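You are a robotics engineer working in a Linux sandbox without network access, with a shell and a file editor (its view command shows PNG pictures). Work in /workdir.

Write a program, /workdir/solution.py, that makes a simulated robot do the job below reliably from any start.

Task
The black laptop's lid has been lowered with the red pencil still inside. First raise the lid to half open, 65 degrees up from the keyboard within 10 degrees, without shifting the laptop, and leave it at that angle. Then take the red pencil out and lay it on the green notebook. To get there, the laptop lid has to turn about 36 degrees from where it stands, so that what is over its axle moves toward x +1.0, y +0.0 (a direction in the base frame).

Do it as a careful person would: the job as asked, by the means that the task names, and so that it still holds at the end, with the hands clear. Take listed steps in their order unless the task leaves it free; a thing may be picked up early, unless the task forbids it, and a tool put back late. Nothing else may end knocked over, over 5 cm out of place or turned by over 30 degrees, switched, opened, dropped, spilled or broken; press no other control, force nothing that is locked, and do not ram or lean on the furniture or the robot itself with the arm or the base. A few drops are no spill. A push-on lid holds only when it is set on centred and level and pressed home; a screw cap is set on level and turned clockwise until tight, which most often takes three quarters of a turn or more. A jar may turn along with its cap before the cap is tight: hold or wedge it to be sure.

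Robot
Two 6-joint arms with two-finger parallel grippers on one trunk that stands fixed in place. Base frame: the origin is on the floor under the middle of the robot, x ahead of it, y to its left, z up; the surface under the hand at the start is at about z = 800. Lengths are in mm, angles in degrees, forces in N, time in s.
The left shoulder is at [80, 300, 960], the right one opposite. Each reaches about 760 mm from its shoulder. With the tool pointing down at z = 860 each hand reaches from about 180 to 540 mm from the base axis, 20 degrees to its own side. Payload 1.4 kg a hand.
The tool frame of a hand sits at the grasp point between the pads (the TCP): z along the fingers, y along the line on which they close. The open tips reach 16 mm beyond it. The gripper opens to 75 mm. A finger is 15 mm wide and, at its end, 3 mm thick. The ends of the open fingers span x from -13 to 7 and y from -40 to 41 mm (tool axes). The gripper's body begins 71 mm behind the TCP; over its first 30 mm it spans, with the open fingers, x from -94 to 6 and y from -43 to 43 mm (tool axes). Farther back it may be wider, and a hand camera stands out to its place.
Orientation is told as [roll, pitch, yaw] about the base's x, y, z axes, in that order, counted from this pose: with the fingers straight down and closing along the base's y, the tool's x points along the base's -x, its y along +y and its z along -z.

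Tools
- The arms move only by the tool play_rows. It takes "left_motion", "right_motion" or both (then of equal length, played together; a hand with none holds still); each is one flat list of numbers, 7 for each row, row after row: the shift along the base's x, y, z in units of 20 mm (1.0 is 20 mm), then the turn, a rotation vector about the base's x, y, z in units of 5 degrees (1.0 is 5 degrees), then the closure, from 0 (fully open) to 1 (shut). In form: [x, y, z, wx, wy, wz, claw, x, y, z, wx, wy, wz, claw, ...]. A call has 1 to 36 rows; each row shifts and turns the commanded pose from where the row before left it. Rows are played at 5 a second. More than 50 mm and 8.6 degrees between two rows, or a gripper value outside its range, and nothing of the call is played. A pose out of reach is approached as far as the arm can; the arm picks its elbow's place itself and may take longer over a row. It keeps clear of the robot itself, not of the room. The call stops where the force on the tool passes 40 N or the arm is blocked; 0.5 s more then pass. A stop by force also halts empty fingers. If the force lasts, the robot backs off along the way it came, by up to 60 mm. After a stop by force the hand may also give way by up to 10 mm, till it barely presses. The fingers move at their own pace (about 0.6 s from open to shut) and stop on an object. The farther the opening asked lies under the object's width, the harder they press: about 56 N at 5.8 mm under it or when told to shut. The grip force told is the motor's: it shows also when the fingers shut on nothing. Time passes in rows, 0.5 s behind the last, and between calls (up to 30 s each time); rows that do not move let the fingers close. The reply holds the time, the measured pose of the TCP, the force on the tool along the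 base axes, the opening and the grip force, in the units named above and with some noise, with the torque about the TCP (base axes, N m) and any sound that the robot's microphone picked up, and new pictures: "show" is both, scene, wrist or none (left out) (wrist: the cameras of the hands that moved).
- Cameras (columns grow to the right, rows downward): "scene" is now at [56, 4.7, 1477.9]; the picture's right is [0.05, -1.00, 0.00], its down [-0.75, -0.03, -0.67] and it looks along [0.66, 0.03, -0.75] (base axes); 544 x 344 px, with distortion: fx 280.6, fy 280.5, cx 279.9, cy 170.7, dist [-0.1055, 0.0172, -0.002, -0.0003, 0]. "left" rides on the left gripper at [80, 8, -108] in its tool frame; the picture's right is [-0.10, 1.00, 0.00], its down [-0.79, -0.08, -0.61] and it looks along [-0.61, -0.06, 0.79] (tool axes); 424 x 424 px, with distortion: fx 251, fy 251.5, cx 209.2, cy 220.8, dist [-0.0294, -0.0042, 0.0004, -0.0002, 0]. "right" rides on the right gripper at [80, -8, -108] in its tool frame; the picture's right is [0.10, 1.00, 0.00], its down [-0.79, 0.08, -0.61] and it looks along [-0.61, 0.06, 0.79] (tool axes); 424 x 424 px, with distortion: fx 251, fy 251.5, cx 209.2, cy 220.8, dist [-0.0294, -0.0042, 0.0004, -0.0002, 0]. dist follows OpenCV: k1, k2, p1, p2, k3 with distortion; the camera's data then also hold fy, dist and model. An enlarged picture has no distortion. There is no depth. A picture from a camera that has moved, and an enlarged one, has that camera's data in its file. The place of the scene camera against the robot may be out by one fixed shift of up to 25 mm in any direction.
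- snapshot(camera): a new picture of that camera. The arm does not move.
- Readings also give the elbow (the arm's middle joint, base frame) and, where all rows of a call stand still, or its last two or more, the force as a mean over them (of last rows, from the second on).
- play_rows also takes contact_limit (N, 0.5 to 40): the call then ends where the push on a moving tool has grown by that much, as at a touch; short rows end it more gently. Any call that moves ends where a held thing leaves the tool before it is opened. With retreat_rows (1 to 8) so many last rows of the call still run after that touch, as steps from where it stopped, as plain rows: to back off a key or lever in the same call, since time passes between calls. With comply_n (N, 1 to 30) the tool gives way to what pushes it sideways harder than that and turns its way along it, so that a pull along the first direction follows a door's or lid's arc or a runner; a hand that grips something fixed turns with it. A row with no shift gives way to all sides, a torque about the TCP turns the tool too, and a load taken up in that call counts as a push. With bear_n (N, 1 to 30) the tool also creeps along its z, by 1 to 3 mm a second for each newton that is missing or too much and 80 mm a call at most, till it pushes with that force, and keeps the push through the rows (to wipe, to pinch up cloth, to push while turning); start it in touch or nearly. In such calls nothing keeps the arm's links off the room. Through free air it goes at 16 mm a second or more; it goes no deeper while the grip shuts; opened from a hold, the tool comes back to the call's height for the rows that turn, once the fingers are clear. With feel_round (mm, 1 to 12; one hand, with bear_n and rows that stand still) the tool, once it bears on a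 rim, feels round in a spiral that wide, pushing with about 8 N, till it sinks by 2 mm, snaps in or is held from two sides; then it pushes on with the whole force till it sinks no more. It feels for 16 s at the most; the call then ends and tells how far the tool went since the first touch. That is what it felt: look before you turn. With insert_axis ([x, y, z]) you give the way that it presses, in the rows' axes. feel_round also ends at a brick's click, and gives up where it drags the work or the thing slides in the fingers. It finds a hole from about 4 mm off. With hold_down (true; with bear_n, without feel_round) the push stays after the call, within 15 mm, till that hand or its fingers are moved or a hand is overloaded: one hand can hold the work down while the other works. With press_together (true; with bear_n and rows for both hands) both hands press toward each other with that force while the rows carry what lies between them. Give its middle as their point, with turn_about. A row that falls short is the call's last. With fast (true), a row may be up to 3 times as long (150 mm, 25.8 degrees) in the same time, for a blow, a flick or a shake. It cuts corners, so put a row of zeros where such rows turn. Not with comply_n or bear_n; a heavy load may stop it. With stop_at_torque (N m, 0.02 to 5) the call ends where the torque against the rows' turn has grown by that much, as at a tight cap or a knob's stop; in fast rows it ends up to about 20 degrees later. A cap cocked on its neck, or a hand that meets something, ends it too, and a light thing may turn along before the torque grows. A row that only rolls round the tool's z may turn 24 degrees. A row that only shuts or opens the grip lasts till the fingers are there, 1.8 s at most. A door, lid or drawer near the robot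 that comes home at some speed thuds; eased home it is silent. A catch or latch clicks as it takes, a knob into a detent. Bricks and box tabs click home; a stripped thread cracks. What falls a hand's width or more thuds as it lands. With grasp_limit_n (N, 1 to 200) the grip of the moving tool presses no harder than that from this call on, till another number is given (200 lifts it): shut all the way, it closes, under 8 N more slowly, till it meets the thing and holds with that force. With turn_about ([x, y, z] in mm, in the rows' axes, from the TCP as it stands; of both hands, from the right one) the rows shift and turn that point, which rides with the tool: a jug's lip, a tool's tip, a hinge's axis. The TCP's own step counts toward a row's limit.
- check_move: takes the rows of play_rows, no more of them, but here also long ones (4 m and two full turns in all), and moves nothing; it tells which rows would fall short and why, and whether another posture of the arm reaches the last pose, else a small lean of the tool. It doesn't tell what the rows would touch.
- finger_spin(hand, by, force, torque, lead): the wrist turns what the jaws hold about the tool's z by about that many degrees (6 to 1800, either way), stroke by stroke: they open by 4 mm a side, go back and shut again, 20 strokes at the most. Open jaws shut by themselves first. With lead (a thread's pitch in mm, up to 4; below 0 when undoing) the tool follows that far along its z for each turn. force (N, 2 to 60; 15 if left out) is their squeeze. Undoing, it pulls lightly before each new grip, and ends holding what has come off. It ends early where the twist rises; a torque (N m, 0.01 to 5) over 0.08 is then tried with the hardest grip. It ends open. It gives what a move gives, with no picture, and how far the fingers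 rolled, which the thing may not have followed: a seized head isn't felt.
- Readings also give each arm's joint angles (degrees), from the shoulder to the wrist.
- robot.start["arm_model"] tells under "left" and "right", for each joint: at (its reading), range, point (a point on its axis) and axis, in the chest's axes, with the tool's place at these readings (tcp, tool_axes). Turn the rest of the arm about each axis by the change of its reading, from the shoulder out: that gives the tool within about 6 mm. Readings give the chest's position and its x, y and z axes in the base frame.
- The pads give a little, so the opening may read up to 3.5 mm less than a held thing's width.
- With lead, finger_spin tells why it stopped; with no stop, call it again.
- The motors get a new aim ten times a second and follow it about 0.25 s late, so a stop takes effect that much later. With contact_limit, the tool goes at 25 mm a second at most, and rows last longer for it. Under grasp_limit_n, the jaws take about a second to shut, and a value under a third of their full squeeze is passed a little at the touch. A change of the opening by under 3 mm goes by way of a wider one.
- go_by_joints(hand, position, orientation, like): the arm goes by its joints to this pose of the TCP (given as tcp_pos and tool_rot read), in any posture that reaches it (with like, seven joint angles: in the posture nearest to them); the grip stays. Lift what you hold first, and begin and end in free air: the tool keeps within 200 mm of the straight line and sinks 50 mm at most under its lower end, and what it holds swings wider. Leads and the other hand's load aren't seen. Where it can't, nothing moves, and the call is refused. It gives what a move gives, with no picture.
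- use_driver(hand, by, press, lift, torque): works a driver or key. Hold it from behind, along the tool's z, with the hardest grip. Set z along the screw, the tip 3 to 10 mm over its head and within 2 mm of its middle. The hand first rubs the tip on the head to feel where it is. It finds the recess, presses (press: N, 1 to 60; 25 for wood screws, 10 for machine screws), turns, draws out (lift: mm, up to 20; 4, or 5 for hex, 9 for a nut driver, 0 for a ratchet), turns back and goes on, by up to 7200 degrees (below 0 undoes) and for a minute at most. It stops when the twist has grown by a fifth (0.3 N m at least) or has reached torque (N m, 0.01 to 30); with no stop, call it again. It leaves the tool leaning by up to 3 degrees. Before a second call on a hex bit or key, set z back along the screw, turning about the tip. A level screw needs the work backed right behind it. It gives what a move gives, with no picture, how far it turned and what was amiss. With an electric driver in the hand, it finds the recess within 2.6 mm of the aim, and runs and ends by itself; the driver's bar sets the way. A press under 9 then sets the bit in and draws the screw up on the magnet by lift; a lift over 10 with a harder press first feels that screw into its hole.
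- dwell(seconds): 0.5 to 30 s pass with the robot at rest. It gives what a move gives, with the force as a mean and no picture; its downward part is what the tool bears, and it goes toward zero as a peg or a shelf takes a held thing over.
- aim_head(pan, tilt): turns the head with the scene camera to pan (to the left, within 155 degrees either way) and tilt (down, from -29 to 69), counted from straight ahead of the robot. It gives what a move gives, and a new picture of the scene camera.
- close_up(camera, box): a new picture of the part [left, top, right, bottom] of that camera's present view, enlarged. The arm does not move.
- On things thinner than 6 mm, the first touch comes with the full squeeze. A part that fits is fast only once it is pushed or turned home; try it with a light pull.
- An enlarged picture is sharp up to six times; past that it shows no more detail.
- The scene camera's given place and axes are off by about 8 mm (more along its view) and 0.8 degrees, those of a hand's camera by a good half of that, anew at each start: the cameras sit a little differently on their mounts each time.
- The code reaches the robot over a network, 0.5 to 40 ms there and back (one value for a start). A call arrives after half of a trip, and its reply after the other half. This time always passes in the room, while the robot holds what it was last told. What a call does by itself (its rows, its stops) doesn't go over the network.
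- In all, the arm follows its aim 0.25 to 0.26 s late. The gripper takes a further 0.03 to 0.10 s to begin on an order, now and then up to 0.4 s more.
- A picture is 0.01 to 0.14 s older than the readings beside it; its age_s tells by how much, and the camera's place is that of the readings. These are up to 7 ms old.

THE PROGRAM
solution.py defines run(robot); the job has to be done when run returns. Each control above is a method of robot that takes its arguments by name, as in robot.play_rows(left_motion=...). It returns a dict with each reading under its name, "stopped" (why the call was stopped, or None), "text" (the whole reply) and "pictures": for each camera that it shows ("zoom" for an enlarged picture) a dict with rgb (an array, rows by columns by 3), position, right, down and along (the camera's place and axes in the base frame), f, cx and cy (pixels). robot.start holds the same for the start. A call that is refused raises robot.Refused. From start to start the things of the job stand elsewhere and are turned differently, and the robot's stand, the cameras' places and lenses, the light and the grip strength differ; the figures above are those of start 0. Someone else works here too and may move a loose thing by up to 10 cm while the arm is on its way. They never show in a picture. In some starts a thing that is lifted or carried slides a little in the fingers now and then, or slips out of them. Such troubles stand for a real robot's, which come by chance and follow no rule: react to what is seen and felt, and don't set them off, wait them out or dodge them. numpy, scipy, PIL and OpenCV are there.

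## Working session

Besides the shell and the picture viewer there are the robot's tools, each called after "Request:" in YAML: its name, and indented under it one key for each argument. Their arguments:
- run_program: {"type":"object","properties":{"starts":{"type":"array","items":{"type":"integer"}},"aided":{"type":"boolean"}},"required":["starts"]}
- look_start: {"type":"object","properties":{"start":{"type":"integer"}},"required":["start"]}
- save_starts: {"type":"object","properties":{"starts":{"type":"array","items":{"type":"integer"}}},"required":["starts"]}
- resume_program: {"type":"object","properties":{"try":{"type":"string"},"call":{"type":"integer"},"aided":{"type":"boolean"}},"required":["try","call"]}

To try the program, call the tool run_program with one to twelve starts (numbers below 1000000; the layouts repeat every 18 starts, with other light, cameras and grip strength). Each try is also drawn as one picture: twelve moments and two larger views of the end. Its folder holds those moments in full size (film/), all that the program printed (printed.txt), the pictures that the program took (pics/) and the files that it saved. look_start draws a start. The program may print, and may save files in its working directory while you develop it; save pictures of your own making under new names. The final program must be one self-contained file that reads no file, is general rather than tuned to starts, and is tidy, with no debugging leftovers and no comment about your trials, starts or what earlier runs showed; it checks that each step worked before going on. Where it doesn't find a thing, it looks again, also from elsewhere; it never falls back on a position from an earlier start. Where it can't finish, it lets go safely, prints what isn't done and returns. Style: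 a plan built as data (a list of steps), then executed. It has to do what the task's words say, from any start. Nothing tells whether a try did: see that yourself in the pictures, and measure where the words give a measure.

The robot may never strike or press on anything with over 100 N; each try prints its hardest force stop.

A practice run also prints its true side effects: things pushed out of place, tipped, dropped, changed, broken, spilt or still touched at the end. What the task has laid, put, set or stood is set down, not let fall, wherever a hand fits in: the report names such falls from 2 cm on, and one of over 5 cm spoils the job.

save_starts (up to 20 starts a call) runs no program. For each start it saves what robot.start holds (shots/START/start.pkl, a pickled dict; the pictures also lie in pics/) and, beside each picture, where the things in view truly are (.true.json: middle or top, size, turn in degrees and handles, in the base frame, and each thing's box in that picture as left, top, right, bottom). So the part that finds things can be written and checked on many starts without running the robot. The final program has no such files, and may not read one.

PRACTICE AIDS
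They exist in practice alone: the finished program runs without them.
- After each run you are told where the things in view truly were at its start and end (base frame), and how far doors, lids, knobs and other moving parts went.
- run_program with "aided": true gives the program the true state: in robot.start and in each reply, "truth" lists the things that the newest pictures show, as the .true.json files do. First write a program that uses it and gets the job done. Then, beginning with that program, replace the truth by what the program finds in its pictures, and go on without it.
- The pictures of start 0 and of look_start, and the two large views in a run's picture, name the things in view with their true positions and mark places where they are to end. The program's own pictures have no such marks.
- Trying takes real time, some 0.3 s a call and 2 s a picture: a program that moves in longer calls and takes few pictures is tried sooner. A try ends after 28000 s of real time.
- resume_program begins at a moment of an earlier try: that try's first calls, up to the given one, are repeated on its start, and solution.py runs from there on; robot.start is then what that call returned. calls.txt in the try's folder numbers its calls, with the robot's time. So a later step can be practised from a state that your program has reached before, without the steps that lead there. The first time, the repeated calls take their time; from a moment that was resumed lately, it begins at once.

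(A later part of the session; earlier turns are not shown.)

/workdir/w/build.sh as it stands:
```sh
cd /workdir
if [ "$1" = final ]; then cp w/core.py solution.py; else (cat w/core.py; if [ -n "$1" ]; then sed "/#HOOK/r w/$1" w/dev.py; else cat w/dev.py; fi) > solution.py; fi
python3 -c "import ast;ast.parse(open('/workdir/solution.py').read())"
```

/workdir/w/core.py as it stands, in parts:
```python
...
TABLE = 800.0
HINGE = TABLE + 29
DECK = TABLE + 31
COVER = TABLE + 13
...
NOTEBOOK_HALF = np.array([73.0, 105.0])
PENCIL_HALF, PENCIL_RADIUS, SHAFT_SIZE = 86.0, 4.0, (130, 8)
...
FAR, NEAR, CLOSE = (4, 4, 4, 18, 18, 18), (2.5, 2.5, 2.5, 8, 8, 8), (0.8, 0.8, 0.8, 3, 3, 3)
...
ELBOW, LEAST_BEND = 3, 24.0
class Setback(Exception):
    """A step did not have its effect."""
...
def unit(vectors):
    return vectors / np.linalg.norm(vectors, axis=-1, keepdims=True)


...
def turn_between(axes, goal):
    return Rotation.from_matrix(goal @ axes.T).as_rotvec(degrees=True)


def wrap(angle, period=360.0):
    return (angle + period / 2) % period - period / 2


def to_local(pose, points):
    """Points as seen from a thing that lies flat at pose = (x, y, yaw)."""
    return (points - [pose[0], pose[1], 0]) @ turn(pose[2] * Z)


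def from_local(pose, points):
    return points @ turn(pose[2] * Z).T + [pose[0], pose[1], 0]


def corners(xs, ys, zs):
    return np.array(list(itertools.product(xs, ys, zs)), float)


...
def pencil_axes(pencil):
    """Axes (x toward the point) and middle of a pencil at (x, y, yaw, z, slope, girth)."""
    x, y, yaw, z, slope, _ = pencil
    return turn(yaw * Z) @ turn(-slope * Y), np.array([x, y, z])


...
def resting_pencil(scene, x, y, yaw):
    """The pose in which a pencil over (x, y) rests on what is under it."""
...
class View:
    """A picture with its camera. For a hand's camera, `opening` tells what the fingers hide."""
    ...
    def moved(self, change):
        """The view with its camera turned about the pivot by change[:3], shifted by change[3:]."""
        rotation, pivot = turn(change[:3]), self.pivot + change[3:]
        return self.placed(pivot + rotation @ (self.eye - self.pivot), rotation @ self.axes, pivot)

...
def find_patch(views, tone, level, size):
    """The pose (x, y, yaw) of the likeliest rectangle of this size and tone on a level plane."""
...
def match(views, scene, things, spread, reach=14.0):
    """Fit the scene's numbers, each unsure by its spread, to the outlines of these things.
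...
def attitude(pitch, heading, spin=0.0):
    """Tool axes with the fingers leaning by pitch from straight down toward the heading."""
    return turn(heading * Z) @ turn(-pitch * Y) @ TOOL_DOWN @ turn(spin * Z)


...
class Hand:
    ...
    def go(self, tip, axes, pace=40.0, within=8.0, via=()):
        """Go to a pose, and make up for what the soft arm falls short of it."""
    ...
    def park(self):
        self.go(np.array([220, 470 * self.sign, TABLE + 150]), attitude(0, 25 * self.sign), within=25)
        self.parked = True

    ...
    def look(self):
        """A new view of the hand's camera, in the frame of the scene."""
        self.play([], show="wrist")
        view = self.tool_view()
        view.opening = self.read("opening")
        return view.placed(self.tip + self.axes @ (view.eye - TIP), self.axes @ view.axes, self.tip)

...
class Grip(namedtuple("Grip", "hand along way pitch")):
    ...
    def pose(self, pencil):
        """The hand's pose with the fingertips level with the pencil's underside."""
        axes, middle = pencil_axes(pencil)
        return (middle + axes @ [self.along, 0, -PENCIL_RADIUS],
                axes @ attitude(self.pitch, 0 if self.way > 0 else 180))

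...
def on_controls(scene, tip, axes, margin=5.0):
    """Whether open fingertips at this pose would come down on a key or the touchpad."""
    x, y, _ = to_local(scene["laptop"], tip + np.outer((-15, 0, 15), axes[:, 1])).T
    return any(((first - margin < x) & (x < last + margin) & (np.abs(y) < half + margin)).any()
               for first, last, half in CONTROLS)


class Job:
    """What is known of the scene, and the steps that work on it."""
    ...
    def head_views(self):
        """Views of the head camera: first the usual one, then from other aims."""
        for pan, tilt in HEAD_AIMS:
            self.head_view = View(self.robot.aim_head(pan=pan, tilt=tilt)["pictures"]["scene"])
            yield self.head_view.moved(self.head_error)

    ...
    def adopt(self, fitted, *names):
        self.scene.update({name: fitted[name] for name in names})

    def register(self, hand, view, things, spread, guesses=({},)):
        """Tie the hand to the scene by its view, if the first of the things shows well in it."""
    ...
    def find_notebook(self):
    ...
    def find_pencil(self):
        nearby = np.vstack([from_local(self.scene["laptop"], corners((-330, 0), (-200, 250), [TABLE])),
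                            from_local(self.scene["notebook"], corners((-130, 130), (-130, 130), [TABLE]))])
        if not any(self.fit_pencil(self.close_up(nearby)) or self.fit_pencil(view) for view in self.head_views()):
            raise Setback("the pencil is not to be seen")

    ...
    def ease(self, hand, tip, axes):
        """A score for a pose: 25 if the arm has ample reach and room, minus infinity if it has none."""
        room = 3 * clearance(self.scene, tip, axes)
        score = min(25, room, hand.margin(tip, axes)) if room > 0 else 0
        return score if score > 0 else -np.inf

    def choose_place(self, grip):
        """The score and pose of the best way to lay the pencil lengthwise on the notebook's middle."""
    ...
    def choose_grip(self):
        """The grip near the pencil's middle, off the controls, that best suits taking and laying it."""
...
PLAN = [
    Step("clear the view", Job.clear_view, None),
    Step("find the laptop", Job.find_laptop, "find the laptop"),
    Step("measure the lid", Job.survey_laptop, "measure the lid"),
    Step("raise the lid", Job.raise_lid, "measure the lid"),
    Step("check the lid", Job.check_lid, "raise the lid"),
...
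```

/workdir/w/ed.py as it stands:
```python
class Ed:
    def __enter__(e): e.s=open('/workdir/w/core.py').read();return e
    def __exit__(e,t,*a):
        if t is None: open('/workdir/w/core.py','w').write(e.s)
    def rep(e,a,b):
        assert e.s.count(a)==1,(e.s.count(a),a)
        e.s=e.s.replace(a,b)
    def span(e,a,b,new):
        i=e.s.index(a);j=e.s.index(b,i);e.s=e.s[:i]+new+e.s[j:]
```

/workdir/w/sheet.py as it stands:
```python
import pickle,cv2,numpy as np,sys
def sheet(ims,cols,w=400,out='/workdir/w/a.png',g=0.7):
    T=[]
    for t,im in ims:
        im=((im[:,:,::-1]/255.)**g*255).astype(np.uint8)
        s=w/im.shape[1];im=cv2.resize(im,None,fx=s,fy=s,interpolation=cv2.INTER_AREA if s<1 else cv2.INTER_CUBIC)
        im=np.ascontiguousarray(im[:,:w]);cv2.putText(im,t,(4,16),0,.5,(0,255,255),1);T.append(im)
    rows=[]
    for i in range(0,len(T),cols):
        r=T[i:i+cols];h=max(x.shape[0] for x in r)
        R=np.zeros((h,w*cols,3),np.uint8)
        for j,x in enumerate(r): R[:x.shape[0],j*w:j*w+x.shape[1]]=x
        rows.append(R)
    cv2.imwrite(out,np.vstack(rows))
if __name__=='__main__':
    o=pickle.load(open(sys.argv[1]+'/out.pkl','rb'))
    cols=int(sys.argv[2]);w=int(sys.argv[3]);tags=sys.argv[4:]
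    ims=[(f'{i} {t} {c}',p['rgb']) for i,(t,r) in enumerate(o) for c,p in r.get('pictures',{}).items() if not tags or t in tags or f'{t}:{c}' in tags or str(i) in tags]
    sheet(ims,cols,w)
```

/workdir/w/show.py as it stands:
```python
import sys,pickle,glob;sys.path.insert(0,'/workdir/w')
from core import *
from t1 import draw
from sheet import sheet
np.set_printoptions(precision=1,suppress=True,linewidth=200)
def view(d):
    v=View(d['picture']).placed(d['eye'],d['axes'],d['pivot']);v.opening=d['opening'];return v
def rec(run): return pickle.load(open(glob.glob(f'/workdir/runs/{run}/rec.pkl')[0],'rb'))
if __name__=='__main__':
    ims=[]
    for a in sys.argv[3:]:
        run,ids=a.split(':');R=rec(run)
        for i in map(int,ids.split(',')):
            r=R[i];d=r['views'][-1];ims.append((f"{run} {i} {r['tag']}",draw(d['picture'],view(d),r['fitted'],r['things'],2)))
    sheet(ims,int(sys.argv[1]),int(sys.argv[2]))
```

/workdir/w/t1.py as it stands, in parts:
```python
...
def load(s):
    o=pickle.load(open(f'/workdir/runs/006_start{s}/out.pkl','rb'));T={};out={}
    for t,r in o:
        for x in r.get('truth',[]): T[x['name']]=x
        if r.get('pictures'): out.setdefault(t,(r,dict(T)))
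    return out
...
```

View /workdir/w/a.png

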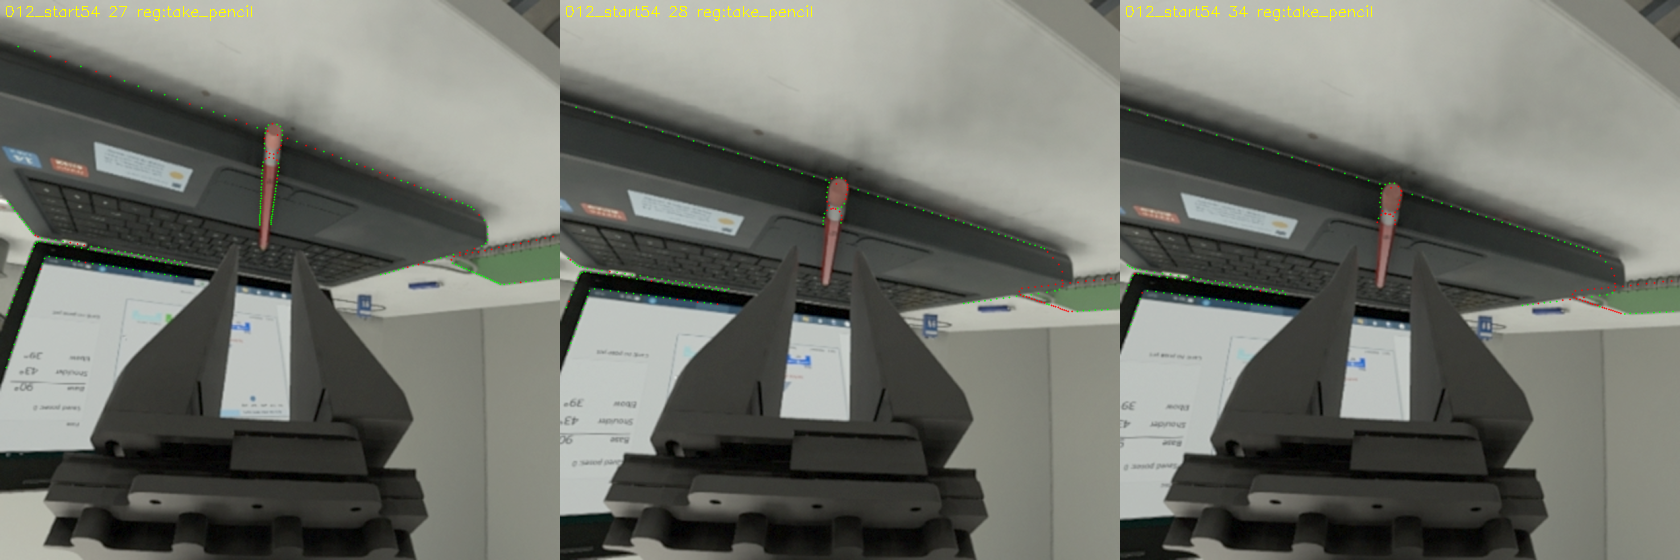

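```bash
cd /workdir; cat > /tmp/e4.py <<'E'
import sys;sys.path.insert(0,'/workdir/w')
from ed import Ed
with Ed() as e:
    e.rep('''

# ---------------------------------------------------------------- pictures
''','''

def room_on_notebook(scene, pencil):
    """How far the pencil's ends keep within the edges of the notebook."""
    axes, middle = pencil_axes(pencil)
    ends = to_local(scene["notebook"], middle + np.outer((-PENCIL_HALF, PENCIL_HALF), axes[:, 0]))
    return (NOTEBOOK_HALF - np.abs(ends[:, :2])).min()


# ---------------------------------------------------------------- pictures
''')
    e.span('    def choose_place(self, grip):','    def choose_grip(self):','''    def choose_place(self, grip):
        """The score and pose of the best way to lay the pencil: lengthwise and central, if in reach."""
        *centre, yaw = self.scene["notebook"]
        toward_arm = unit(SHOULDER * [1, grip.hand.sign] - centre)
        options = []
        for askew, nearer in itertools.product(range(-180, 180, 15), (0, 20, 40)):
            pencil = (*(centre + nearer * toward_arm), yaw + 90 + askew, COVER + PENCIL_RADIUS, 0, 1)
            tip, axes = grip.pose(pencil)
            if axes[0, 2] > -0.2 and room_on_notebook(self.scene, pencil) > -OVERHANG / 2:
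                twist = np.linalg.norm(turn_between(attitude(grip.pitch, 0), axes))
                flaws = 0.004 * wrap(askew, 180) ** 2 + 0.03 * twist + 0.4 * nearer
                options.append((self.ease(grip.hand, tip, axes) - flaws, (tip, axes)))
        return max(options, key=lambda option: option[0])

''')
    e.rep("(-8, 10, -28, 30, -48, 50, -68)","(-8, 10, -28, 30, -48, 50)")
    e.rep("4 * (tried == grip)","10 * (tried == grip)")
    e.rep('''        axes, middle = pencil_axes(self.scene["pencil"])
        ends = to_local(self.scene["notebook"], middle + np.outer((-0.7, 0.7), PENCIL_HALF * axes[:, 0]))
        if (np.abs(ends[:, :2]) > NOTEBOOK_HALF).any():
''','''        if room_on_notebook(self.scene, self.scene["pencil"]) < -OVERHANG:
''')
    e.rep("GRIP_OPENING = 24.0\n","GRIP_OPENING = 24.0\nOVERHANG = 24.0\n")
    e.rep("ELBOW, LEAST_BEND = 3, 24.0\n","\n# The arms.\nSHOULDER = np.array([80.0, 300.0])\nELBOW, LEAST_BEND = 3, 24.0\n")
E
python3 /tmp/e4.py; cat > w/plan_test.py <<'E'
import sys,time,pickle;sys.path.insert(0,'/workdir/w')
from show import *
class R: pass
r=R();r.start=pickle.load(open('/workdir/shots/0/start.pkl','rb'))
for d in sorted(glob.glob('/workdir/runs/0*/rec.pkl')):
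    Q=pickle.load(open(d,'rb'));T=[q for q in Q if q['tag']=='reg:take_pencil']
    if len(T)>2: print(round(to_local(T[2]['fitted']['laptop'],np.r_[T[2]['fitted']['pencil'][:2],0])[1],1),end=' ')
print()
import json
rng=np.random.default_rng(1)
for s in range(18):
    T={t['name']:t for t in json.load(open(glob.glob(f'/workdir/shots/{s}/pics/*scene.true.json')[0]))['things']}
    j=Job(r);h=T['laptop lid']['pivot'];n=T['notebook']
    out=[]
    for k in range(4):
        d=np.zeros(2) if k==0 else rng.uniform(-1,1,2)*[70,90]*[1,1]+[30,0]
        j.scene={'laptop':np.array([h[0],h[1],0.]),'lid':[64],'notebook':np.array([*n['centre'][:2],n['yaw']])}
        j.scene['pencil']=resting_pencil(j.scene,h[0]-190+d[0],h[1]+72+d[1],0 if k==0 else rng.normal()*15)
        t=time.time()
        try:
            g=j.choose_grip();sc,(tip,ax)=j.choose_place(g)
            out.append(f"{g.hand.side[0]}{g[1:]} place {sc:.0f} off {np.linalg.norm((tip-g.along*g.way*unit(ax[:,2]*[1,1,0]))[:2]-j.scene['notebook'][:2]):.0f}")
        except Setback as e: out.append(f'FAIL {d}')
    print(s,' | '.join(out),round(time.time()-t,1))
E
python3 w/plan_test.py
```

```text
71.6 77.1 71.8 68.8 77.2 70.5 71.1 75.6 72.2 73.4 74.1 71.4 72.9 70.2 73.5 72.8 72.6 70.5 76.1 73.7 71.7 69.6 74.1 71.8 69.1 71.0 70.2 78.2 69.7 71.3 70.6 70.9 72.6 69.0 
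0 l(-8, 1, 42) place 24 off 0 | l(-8, 1, 42) place 24 off 0 | r(-8, 1, 42) place 16 off 0 | r(-8, 1, 42) place 16 off 0 0.9
1 l(-8, 1, 42) place 25 off 0 | l(-8, 1, 42) place 25 off 0 | l(-8, 1, 42) place 25 off 0 | r(-8, 1, 42) place 21 off 0 0.9
2 l(-28, 1, 42) place 25 off 0 | r(-48, 1, 42) place 21 off 0 | r(10, 1, 42) place 4 off 40 | l(-48, 1, 42) place 25 off 0 0.9
3 r(-8, 1, 42) place 23 off 0 | r(-8, 1, 42) place 23 off 0 | l(-8, 1, 42) place 23 off 0 | r(-28, 1, 42) place 23 off 0 1.0
4 r(-8, 1, 42) place 24 off 0 | r(-8, 1, 42) place 24 off 0 | l(-28, 1, 42) place 25 off 0 | l(-8, 1, 42) place 25 off 0 0.8
5 r(-8, 1, 42) place 25 off 0 | r(-8, 1, 42) place 25 off 0 | r(-48, 1, 42) place 25 off 0 | r(-8, 1, 42) place 25 off 0 0.8
6 r(-8, 1, 42) place 24 off 0 | r(-8, 1, 42) place 24 off 0 | r(-8, 1, 42) place 24 off 0 | l(-8, 1, 42) place 25 off 0 0.9
7 r(-8, 1, 42) place 22 off 0 | r(-8, 1, 42) place 22 off 0 | l(-28, 1, 42) place 22 off 0 | r(-8, 1, 42) place 22 off 0 1.0
8 r(-8, 1, 42) place 23 off 0 | r(-8, 1, 42) place 23 off 0 | l(-28, 1, 42) place 24 off 0 | r(-8, 1, 42) place 23 off 0 1.0
9 r(-8, 1, 42) place 23 off 0 | r(-8, 1, 42) place 23 off 0 | l(-8, 1, 42) place 24 off 0 | r(-8, 1, 42) place 23 off 0 1.0
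10 r(-8, 1, 42) place 24 off 0 | r(-48, 1, 42) place 24 off 0 | l(-28, 1, 42) place 25 off 0 | l(-48, 1, 42) place 25 off 0 0.8
11 r(-8, 1, 42) place 22 off 0 | r(-8, 1, 42) place 22 off 0 | r(-28, 1, 42) place 22 off 0 | r(-8, 1, 42) place 22 off 0 1.0
12 r(-8, 1, 42) place 22 off 0 | r(-8, 1, 42) place 22 off 0 | r(-8, 1, 42) place 22 off 0 | r(-48, 1, 42) place 19 off 0 1.0
13 r(-8, 1, 42) place 19 off 0 | r(-8, 1, 42) place 19 off 0 | l(-28, 1, 42) place 25 off 0 | l(-28, 1, 42) place 25 off 0 0.8
14 r(-8, 1, 42) place 24 off 0 | l(-48, 1, 42) place 25 off 0 | r(-8, 1, 42) place 24 off 0 | l(-48, 1, 42) place 25 off 0 0.8
15 r(-8, 1, 42) place 25 off 0 | l(-28, 1, 42) place 25 off 0 | r(-8, 1, 42) place 25 off 0 | r(-48, 1, 42) place 25 off 0 0.9
16 r(-8, 1, 42) place 24 off 0 | r(-8, 1, 42) place 24 off 0 | r(-8, 1, 42) place 24 off 0 | r(-8, 1, 42) place 24 off 0 0.9
17 r(-8, 1, 42) place 23 off 0 | l(-8, 1, 42) place 25 off 0 | r(-8, 1, 42) place 23 off 0 | l(-8, 1, 42) place 25 off 0 0.9
```

```bash
cd /workdir; cat > /tmp/e5.py <<'E'
import sys;sys.path.insert(0,'/workdir/w')
from ed import Ed
with Ed() as e:
    e.rep("def on_controls(scene, tip, axes, margin=5.0):","def on_controls(scene, tip, axes, margin=3.0):")
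    e.span('    def close_up(self, points):','    def adopt(self','''    def views(self):
        """Views of the head camera, then of each hand's camera from above the table."""
        yield from self.head_views()
        for hand in self.hands:
            hand.go(np.array([340, 30 + 100 * hand.sign, TABLE + 240]), attitude(12, 0))
            tied = self.register(hand, hand.look(), ["laptop", "lid"], {"camera": FAR})
            view = hand.look()
            hand.park()
            if tied:
                yield view

    def close_up(self, points):
        """An enlarged view of the head camera round these points."""
        pixels, size = self.head_view.moved(self.head_error).pixels(points), self.head_view.size
        low = np.clip(pixels.min(0) - 10, 0, size - 40)
        high = np.clip(pixels.max(0) + 10, low + 40, size)
        reply = self.robot.close_up(camera="scene", box=[int(value) for value in (*low, *high)])
        return View(reply["pictures"]["zoom"]).moved(self.head_error)

    def laptop_close_up(self, laptop):
        points = np.vstack([corners((-260, 10), (-200, 200), [TABLE]), corners([-70], (-200, 200), [HINGE + 230])])
        return self.close_up(from_local(laptop, points))

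    def closer(self, view, place, half):
        """A view of the head camera enlarged round a place; a hand's view is close enough as it is."""
        if view.opening is not None:
            return view
        return self.close_up([place[0], place[1], 0] + corners((-half, half), (-half, half), [COVER]))

''')
    e.span('    def find_notebook(self):','        for level in (DECK, COVER, TABLE):','''    def find_notebook(self):
        for view in self.views():
            guess = find_patch([view], "green", COVER, 2 * NOTEBOOK_HALF)
            fitted, seen = match([self.closer(view, guess, 140)], {"notebook": guess}, ["notebook"],
                                 {"notebook": (8, 8, 4)})
            if seen["notebook"] > 0.5:
                return self.adopt(fitted, "notebook")
        raise Setback("the notebook is not to be seen")

    def fit_pencil(self, view):
        """Update the pencil's pose from the reddest streak in a view; False if that is no pencil."""
        view, fits = self.closer(view, find_patch([view], "red", COVER, SHAFT_SIZE), 120), []
''')
    e.span('    def find_pencil(self):','    # Choosing','''    def find_pencil(self):
        """Search between the keyboard and the notebook first, then in the whole of each view."""
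        between = (from_local(self.scene["laptop"], -200 * X)[:2] + self.scene["notebook"][:2]) / 2
        if not any(self.fit_pencil(self.closer(view, between, 240)) or self.fit_pencil(view)
                   for view in self.views()):
            raise Setback("the pencil is not to be seen")

''')
E
python3 /tmp/e5.py; cat > w/hook_hand.py <<'E'
_hv, _st = Job.head_views, {'n': 0}
def _hv2(self):
    if sys._getframe(1).f_code.co_name == 'views': return iter(())
    return _hv(self)
Job.head_views = _hv2
E
bash w/build.sh hook_hand.py
```

```text
(no output)
```

Request:
run_program:
  starts: [59,60,61]

```text
start 59: the program ran to its end; ended at 157 s after 85 calls; force stops 0; side effects: none; picture: runs/013_start59/film.png
truly, at the start (base frame, mm): laptop lid middle [567.0, -210.0, 896.0], turned to 29.0 degrees (shut 0.0, open 130.0); pencil middle [480.0, -138.0, 834.0], turned 0.0 degrees; notebook middle [430.0, 135.0, 806.0], turned -95.0 degrees; touchpad menu button middle [442.0, -234.0, 831.0], slid to -0.0 (shut 0.0, open 1.0); touchpad click button middle [442.0, -186.0, 830.0], slid to -0.0 (shut 0.0, open 1.0); touchpad middle [479.0, -210.0, 830.0], slid to -0.0 (shut 0.0, open 0.0); second control key middle [530.0, -301.0, 831.0], slid to -0.0 (shut 0.0, open 2.0); left arrow key middle [530.0, -322.0, 831.0], slid to -0.0 (shut 0.0, open 2.0); menu key middle [530.0, -279.0, 831.0], slid to -0.0 (shut 0.0, open 2.0); down arrow key middle [530.0, -341.0, 831.0], slid to -0.0 (shut 0.0, open 2.0); second alt key middle [530.0, -259.0, 830.0], slid to -0.0 (shut 0.0, open 2.0); right arrow key middle [530.0, -361.0, 831.0], slid to -0.0 (shut 0.0, open 2.0); slash key middle [550.0, -289.0, 831.0], slid to -0.0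 (shut 0.0, open 2.0); second shift key middle [550.0, -315.0, 831.0], slid to -0.0 (shut 0.0, open 2.0); full stop key middle [550.0, -270.0, 831.0], slid to -0.0 (shut 0.0, open 2.0); space bar middle [530.0, -198.0, 830.0], slid to -0.0 (shut 0.0, open 2.0)
truly, at the end (base frame, mm): laptop lid middle [624.0, -210.0, 944.0], turned to 64.0 degrees (shut 0.0, open 130.0); pencil middle [423.0, 134.0, 817.0], turned -6.0 degrees; notebook middle [430.0, 135.0, 806.0], turned -95.0 degrees; touchpad menu button middle [442.0, -234.0, 831.0], slid to -0.0 (shut 0.0, open 1.0); right arrow key middle [530.0, -361.0, 831.0], slid to -0.0 (shut 0.0, open 2.0); down arrow key middle [530.0, -341.0, 831.0], slid to -0.0 (shut 0.0, open 2.0); left arrow key middle [530.0, -322.0, 831.0], slid to -0.0 (shut 0.0, open 2.0); touchpad click button middle [442.0, -186.0, 830.0], slid to -0.0 (shut 0.0, open 1.0); end key middle [550.0, -361.0, 831.0], slid to -0.0 (shut 0.0, open 2.0); second control key middle [530.0, -301.0, 831.0], slid to -0.0 (shut 0.0, open 2.0); up arrow key middle [550.0, -341.0, 831.0], slid to -0.0 (shut 0.0, open 2.0); touchpad middle [479.0, -210.0, 830.0], slid to -0.0 (shut 0.0, open 0.0); menu key middle [530.0, -279.0, 831.0], slid to -0.0 (shut 0.0, open 2.0); second shift key middle [550.0, -315.0, 831.0], slid to -0.0 (shut 0.0, open 2.0); page down key middle [569.0, -361.0, 831.0], slid to -0.0 (shut 0.0, open 2.0); second alt key middle [530.0, -259.0, 830.0], slid to -0.0 (shut 0.0, open 2.0)
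truly, parts that move: laptop lid turns from 0 (shut) to 130 (open) degrees: 29 at the start, 29 to 64.2 on the way, 64 at the end; touchpad menu button slides from 0 (shut) to 1 (open) mm: -0 at the start, -0 to -0 on the way, -0 at the end; touchpad click button slides from 0 (shut) to 1 (open) mm: -0 at the start, -0 to -0 on the way, -0 at the end; touchpad slides from 0 (shut) to 0 (open) mm: -0 at the start, -0 to -0 on the way, -0 at the end; second control key slides from 0 (shut) to 2 (open) mm: -0 at the start, -0 to -0 on the way, -0 at the end; left arrow key slides from 0 (shut) to 2 (open) mm: -0 at the start, -0 to -0 on the way, -0 at the end; menu key slides from 0 (shut) to 2 (open) mm: -0 at the start, -0 to -0 on the way, -0 at the end; down arrow key slides from 0 (shut) to 2 (open) mm: -0 at the start, -0 to -0 on the way, -0 at the end
Done: the lid stands at 64 degrees and the pencil lies on the notebook.

start 60: the program ran to its end; ended at 157 s after 87 calls; force stops 0; side effects: none; picture: runs/013_start60/film.png
truly, at the start (base frame, mm): laptop lid middle [567.0, -210.0, 896.0], turned to 29.0 degrees (shut 0.0, open 130.0); pencil middle [480.0, -138.0, 834.0], turned 0.0 degrees; notebook middle [445.0, 146.0, 806.0], turned 86.0 degrees; touchpad menu button middle [442.0, -234.0, 831.0], slid to -0.0 (shut 0.0, open 1.0); touchpad click button middle [442.0, -186.0, 830.0], slid to -0.0 (shut 0.0, open 1.0); touchpad middle [479.0, -210.0, 830.0], slid to -0.0 (shut 0.0, open 0.0); second control key middle [530.0, -301.0, 831.0], slid to -0.0 (shut 0.0, open 2.0); left arrow key middle [530.0, -322.0, 831.0], slid to -0.0 (shut 0.0, open 2.0); menu key middle [530.0, -279.0, 831.0], slid to -0.0 (shut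 0.0, open 2.0); down arrow key middle [530.0, -341.0, 831.0], slid to -0.0 (shut 0.0, open 2.0); second alt key middle [530.0, -259.0, 830.0], slid to -0.0 (shut 0.0, open 2.0); right arrow key middle [530.0, -361.0, 831.0], slid to -0.0 (shut 0.0, open 2.0); second shift key middle [550.0, -315.0, 831.0], slid to -0.0 (shut 0.0, open 2.0); slash key middle [550.0, -289.0, 831.0], slid to -0.0 (shut 0.0, open 2.0); full stop key middle [550.0, -270.0, 831.0], slid to -0.0 (shut 0.0, open 2.0); space bar middle [530.0, -198.0, 830.0], slid to -0.0 (shut 0.0, open 2.0)
truly, at the end (base frame, mm): laptop lid middle [624.0, -209.0, 943.0], turned to 64.0 degrees (shut 0.0, open 130.0); pencil middle [438.0, 149.0, 817.0], turned 10.0 degrees; notebook middle [445.0, 146.0, 806.0], turned 86.0 degrees; touchpad menu button middle [442.0, -234.0, 831.0], slid to -0.0 (shut 0.0, open 1.0); right arrow key middle [530.0, -361.0, 831.0], slid to -0.0 (shut 0.0, open 2.0); down arrow key middle [530.0, -341.0, 831.0], slid to -0.0 (shut 0.0, open 2.0); left arrow key middle [530.0, -322.0, 831.0], slid to -0.0 (shut 0.0, open 2.0); end key middle [550.0, -361.0, 831.0], slid to -0.0 (shut 0.0, open 2.0); up arrow key middle [550.0, -341.0, 831.0], slid to -0.0 (shut 0.0, open 2.0); second control key middle [530.0, -301.0, 831.0], slid to -0.0 (shut 0.0, open 2.0); page down key middle [569.0, -361.0, 831.0], slid to -0.0 (shut 0.0, open 2.0); second shift key middle [550.0, -315.0, 831.0], slid to -0.0 (shut 0.0, open 2.0); touchpad click button middle [442.0, -185.0, 830.0], slid to -0.0 (shut 0.0, open 1.0); menu key middle [530.0, -279.0, 831.0], slid to -0.0 (shut 0.0, open 2.0); touchpad middle [479.0, -210.0, 831.0], slid to -0.0 (shut 0.0, open 0.0); enter key middle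 [569.0, -330.0, 831.0], slid to -0.0 (shut 0.0, open 2.0)
truly, parts that move: laptop lid turns from 0 (shut) to 130 (open) degrees: 29 at the start, 29 to 64.1 on the way, 64 at the end; touchpad menu button slides from 0 (shut) to 1 (open) mm: -0 at the start, -0 to -0 on the way, -0 at the end; touchpad click button slides from 0 (shut) to 1 (open) mm: -0 at the start, -0 to -0 on the way, -0 at the end; touchpad slides from 0 (shut) to 0 (open) mm: -0 at the start, -0 to -0 on the way, -0 at the end; second control key slides from 0 (shut) to 2 (open) mm: -0 at the start, -0 to -0 on the way, -0 at the end; left arrow key slides from 0 (shut) to 2 (open) mm: -0 at the start, -0 to -0 on the way, -0 at the end; menu key slides from 0 (shut) to 2 (open) mm: -0 at the start, -0 to -0 on the way, -0 at the end; down arrow key slides from 0 (shut) to 2 (open) mm: -0 at the start, -0 to -0 on the way, -0 at the end
Done: the lid stands at 64 degrees and the pencil lies on the notebook.

start 61: the program ran to its end; ended at 158 s after 86 calls; force stops 0; side effects: none; picture: runs/013_start61/film.png
truly, at the start (base frame, mm): laptop lid middle [517.0, -160.0, 896.0], turned to 29.0 degrees (shut 0.0, open 130.0); pencil middle [430.0, -88.0, 834.0], turned 0.0 degrees; notebook middle [342.0, 208.0, 806.0], turned 176.0 degrees; touchpad menu button middle [392.0, -184.0, 831.0], slid to -0.0 (shut 0.0, open 1.0); right arrow key middle [480.0, -311.0, 831.0], slid to -0.0 (shut 0.0, open 2.0); down arrow key middle [480.0, -291.0, 831.0], slid to -0.0 (shut 0.0, open 2.0); left arrow key middle [480.0, -272.0, 831.0], slid to -0.0 (shut 0.0, open 2.0); second control key middle [480.0, -251.0, 831.0], slid to -0.0 (shut 0.0, open 2.0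); touchpad click button middle [392.0, -136.0, 830.0], slid to -0.0 (shut 0.0, open 1.0); touchpad middle [429.0, -160.0, 830.0], slid to -0.0 (shut 0.0, open 0.0); menu key middle [480.0, -229.0, 831.0], slid to -0.0 (shut 0.0, open 2.0); up arrow key middle [500.0, -291.0, 831.0], slid to -0.0 (shut 0.0, open 2.0); second shift key middle [500.0, -265.0, 831.0], slid to -0.0 (shut 0.0, open 2.0); second alt key middle [480.0, -209.0, 830.0], slid to -0.0 (shut 0.0, open 2.0); slash key middle [500.0, -239.0, 831.0], slid to -0.0 (shut 0.0, open 2.0); full stop key middle [500.0, -220.0, 831.0], slid to -0.0 (shut 0.0, open 2.0)
truly, at the end (base frame, mm): laptop lid middle [573.0, -159.0, 943.0], turned to 63.6 degrees (shut 0.0, open 130.0); pencil middle [339.0, 210.0, 817.0], turned 86.0 degrees; notebook middle [342.0, 208.0, 806.0], turned 176.0 degrees; right arrow key middle [480.0, -311.0, 831.0], slid to -0.0 (shut 0.0, open 2.0); down arrow key middle [480.0, -291.0, 831.0], slid to -0.0 (shut 0.0, open 2.0); end key middle [500.0, -311.0, 831.0], slid to -0.0 (shut 0.0, open 2.0); left arrow key middle [480.0, -272.0, 831.0], slid to -0.0 (shut 0.0, open 2.0); up arrow key middle [500.0, -291.0, 831.0], slid to -0.0 (shut 0.0, open 2.0); touchpad menu button middle [392.0, -184.0, 831.0], slid to -0.0 (shut 0.0, open 1.0); page down key middle [519.0, -311.0, 831.0], slid to -0.0 (shut 0.0, open 2.0); second control key middle [480.0, -251.0, 831.0], slid to -0.0 (shut 0.0, open 2.0); second shift key middle [500.0, -265.0, 831.0], slid to -0.0 (shut 0.0, open 2.0); enter key middle [519.0, -280.0, 831.0], slid to -0.0 (shut 0.0, open 2.0); menu key middle [480.0, -229.0, 831.0], slid to -0.0 (shut 0.0, open 2.0); memory card middle [560.0, -394.0,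 821.0], turned 0.0 degrees; page up key middle [538.0, -311.0, 831.0], slid to -0.0 (shut 0.0, open 2.0)
truly, parts that move: laptop lid turns from 0 (shut) to 130 (open) degrees: 29 at the start, 29 to 63.8 on the way, 63.6 at the end; touchpad menu button slides from 0 (shut) to 1 (open) mm: -0 at the start, -0 to -0 on the way, -0 at the end; right arrow key slides from 0 (shut) to 2 (open) mm: -0 at the start, -0 to -0 on the way, -0 at the end; down arrow key slides from 0 (shut) to 2 (open) mm: -0 at the start, -0 to -0 on the way, -0 at the end; left arrow key slides from 0 (shut) to 2 (open) mm: -0 at the start, -0 to -0 on the way, -0 at the end; second control key slides from 0 (shut) to 2 (open) mm: -0 at the start, -0 to -0 on the way, -0 at the end; touchpad click button slides from 0 (shut) to 1 (open) mm: -0 at the start, -0 to -0 on the way, -0 at the end; touchpad slides from 0 (shut) to 0 (open) mm: -0 at the start, -0 to -0 on the way, -0 at the end
Done: the lid stands at 63 degrees and the pencil lies on the notebook.
```

```bash
cd /workdir; cat > w/hook_nb.py <<'E'
_take, _state = Job.take_pencil, {'t': 0}
def _take2(self):
    _state['t'] += 1
    if _state['t'] == 1:
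        rng = np.random.default_rng(int(abs(self.scene['laptop'][0] * 1000)))
        while True:
            a = rng.uniform(0, 2 * np.pi); d = 100 * np.array([np.cos(a), np.sin(a)])
            n = self.scene['notebook'] + [*d, rng.normal() * 10]
            if n[1] - self.scene['laptop'][1] > 187 + 80 and 330 < n[0] < 520: break
        self.scene['notebook'] = n; print('TEST notebook belief off by', d)
    _take(self)
PLAN[:] = [s._replace(action=_take2) if s.action is _take else s for s in PLAN]
E
bash w/build.sh hook_nb.py
```

```text
(no output)
```

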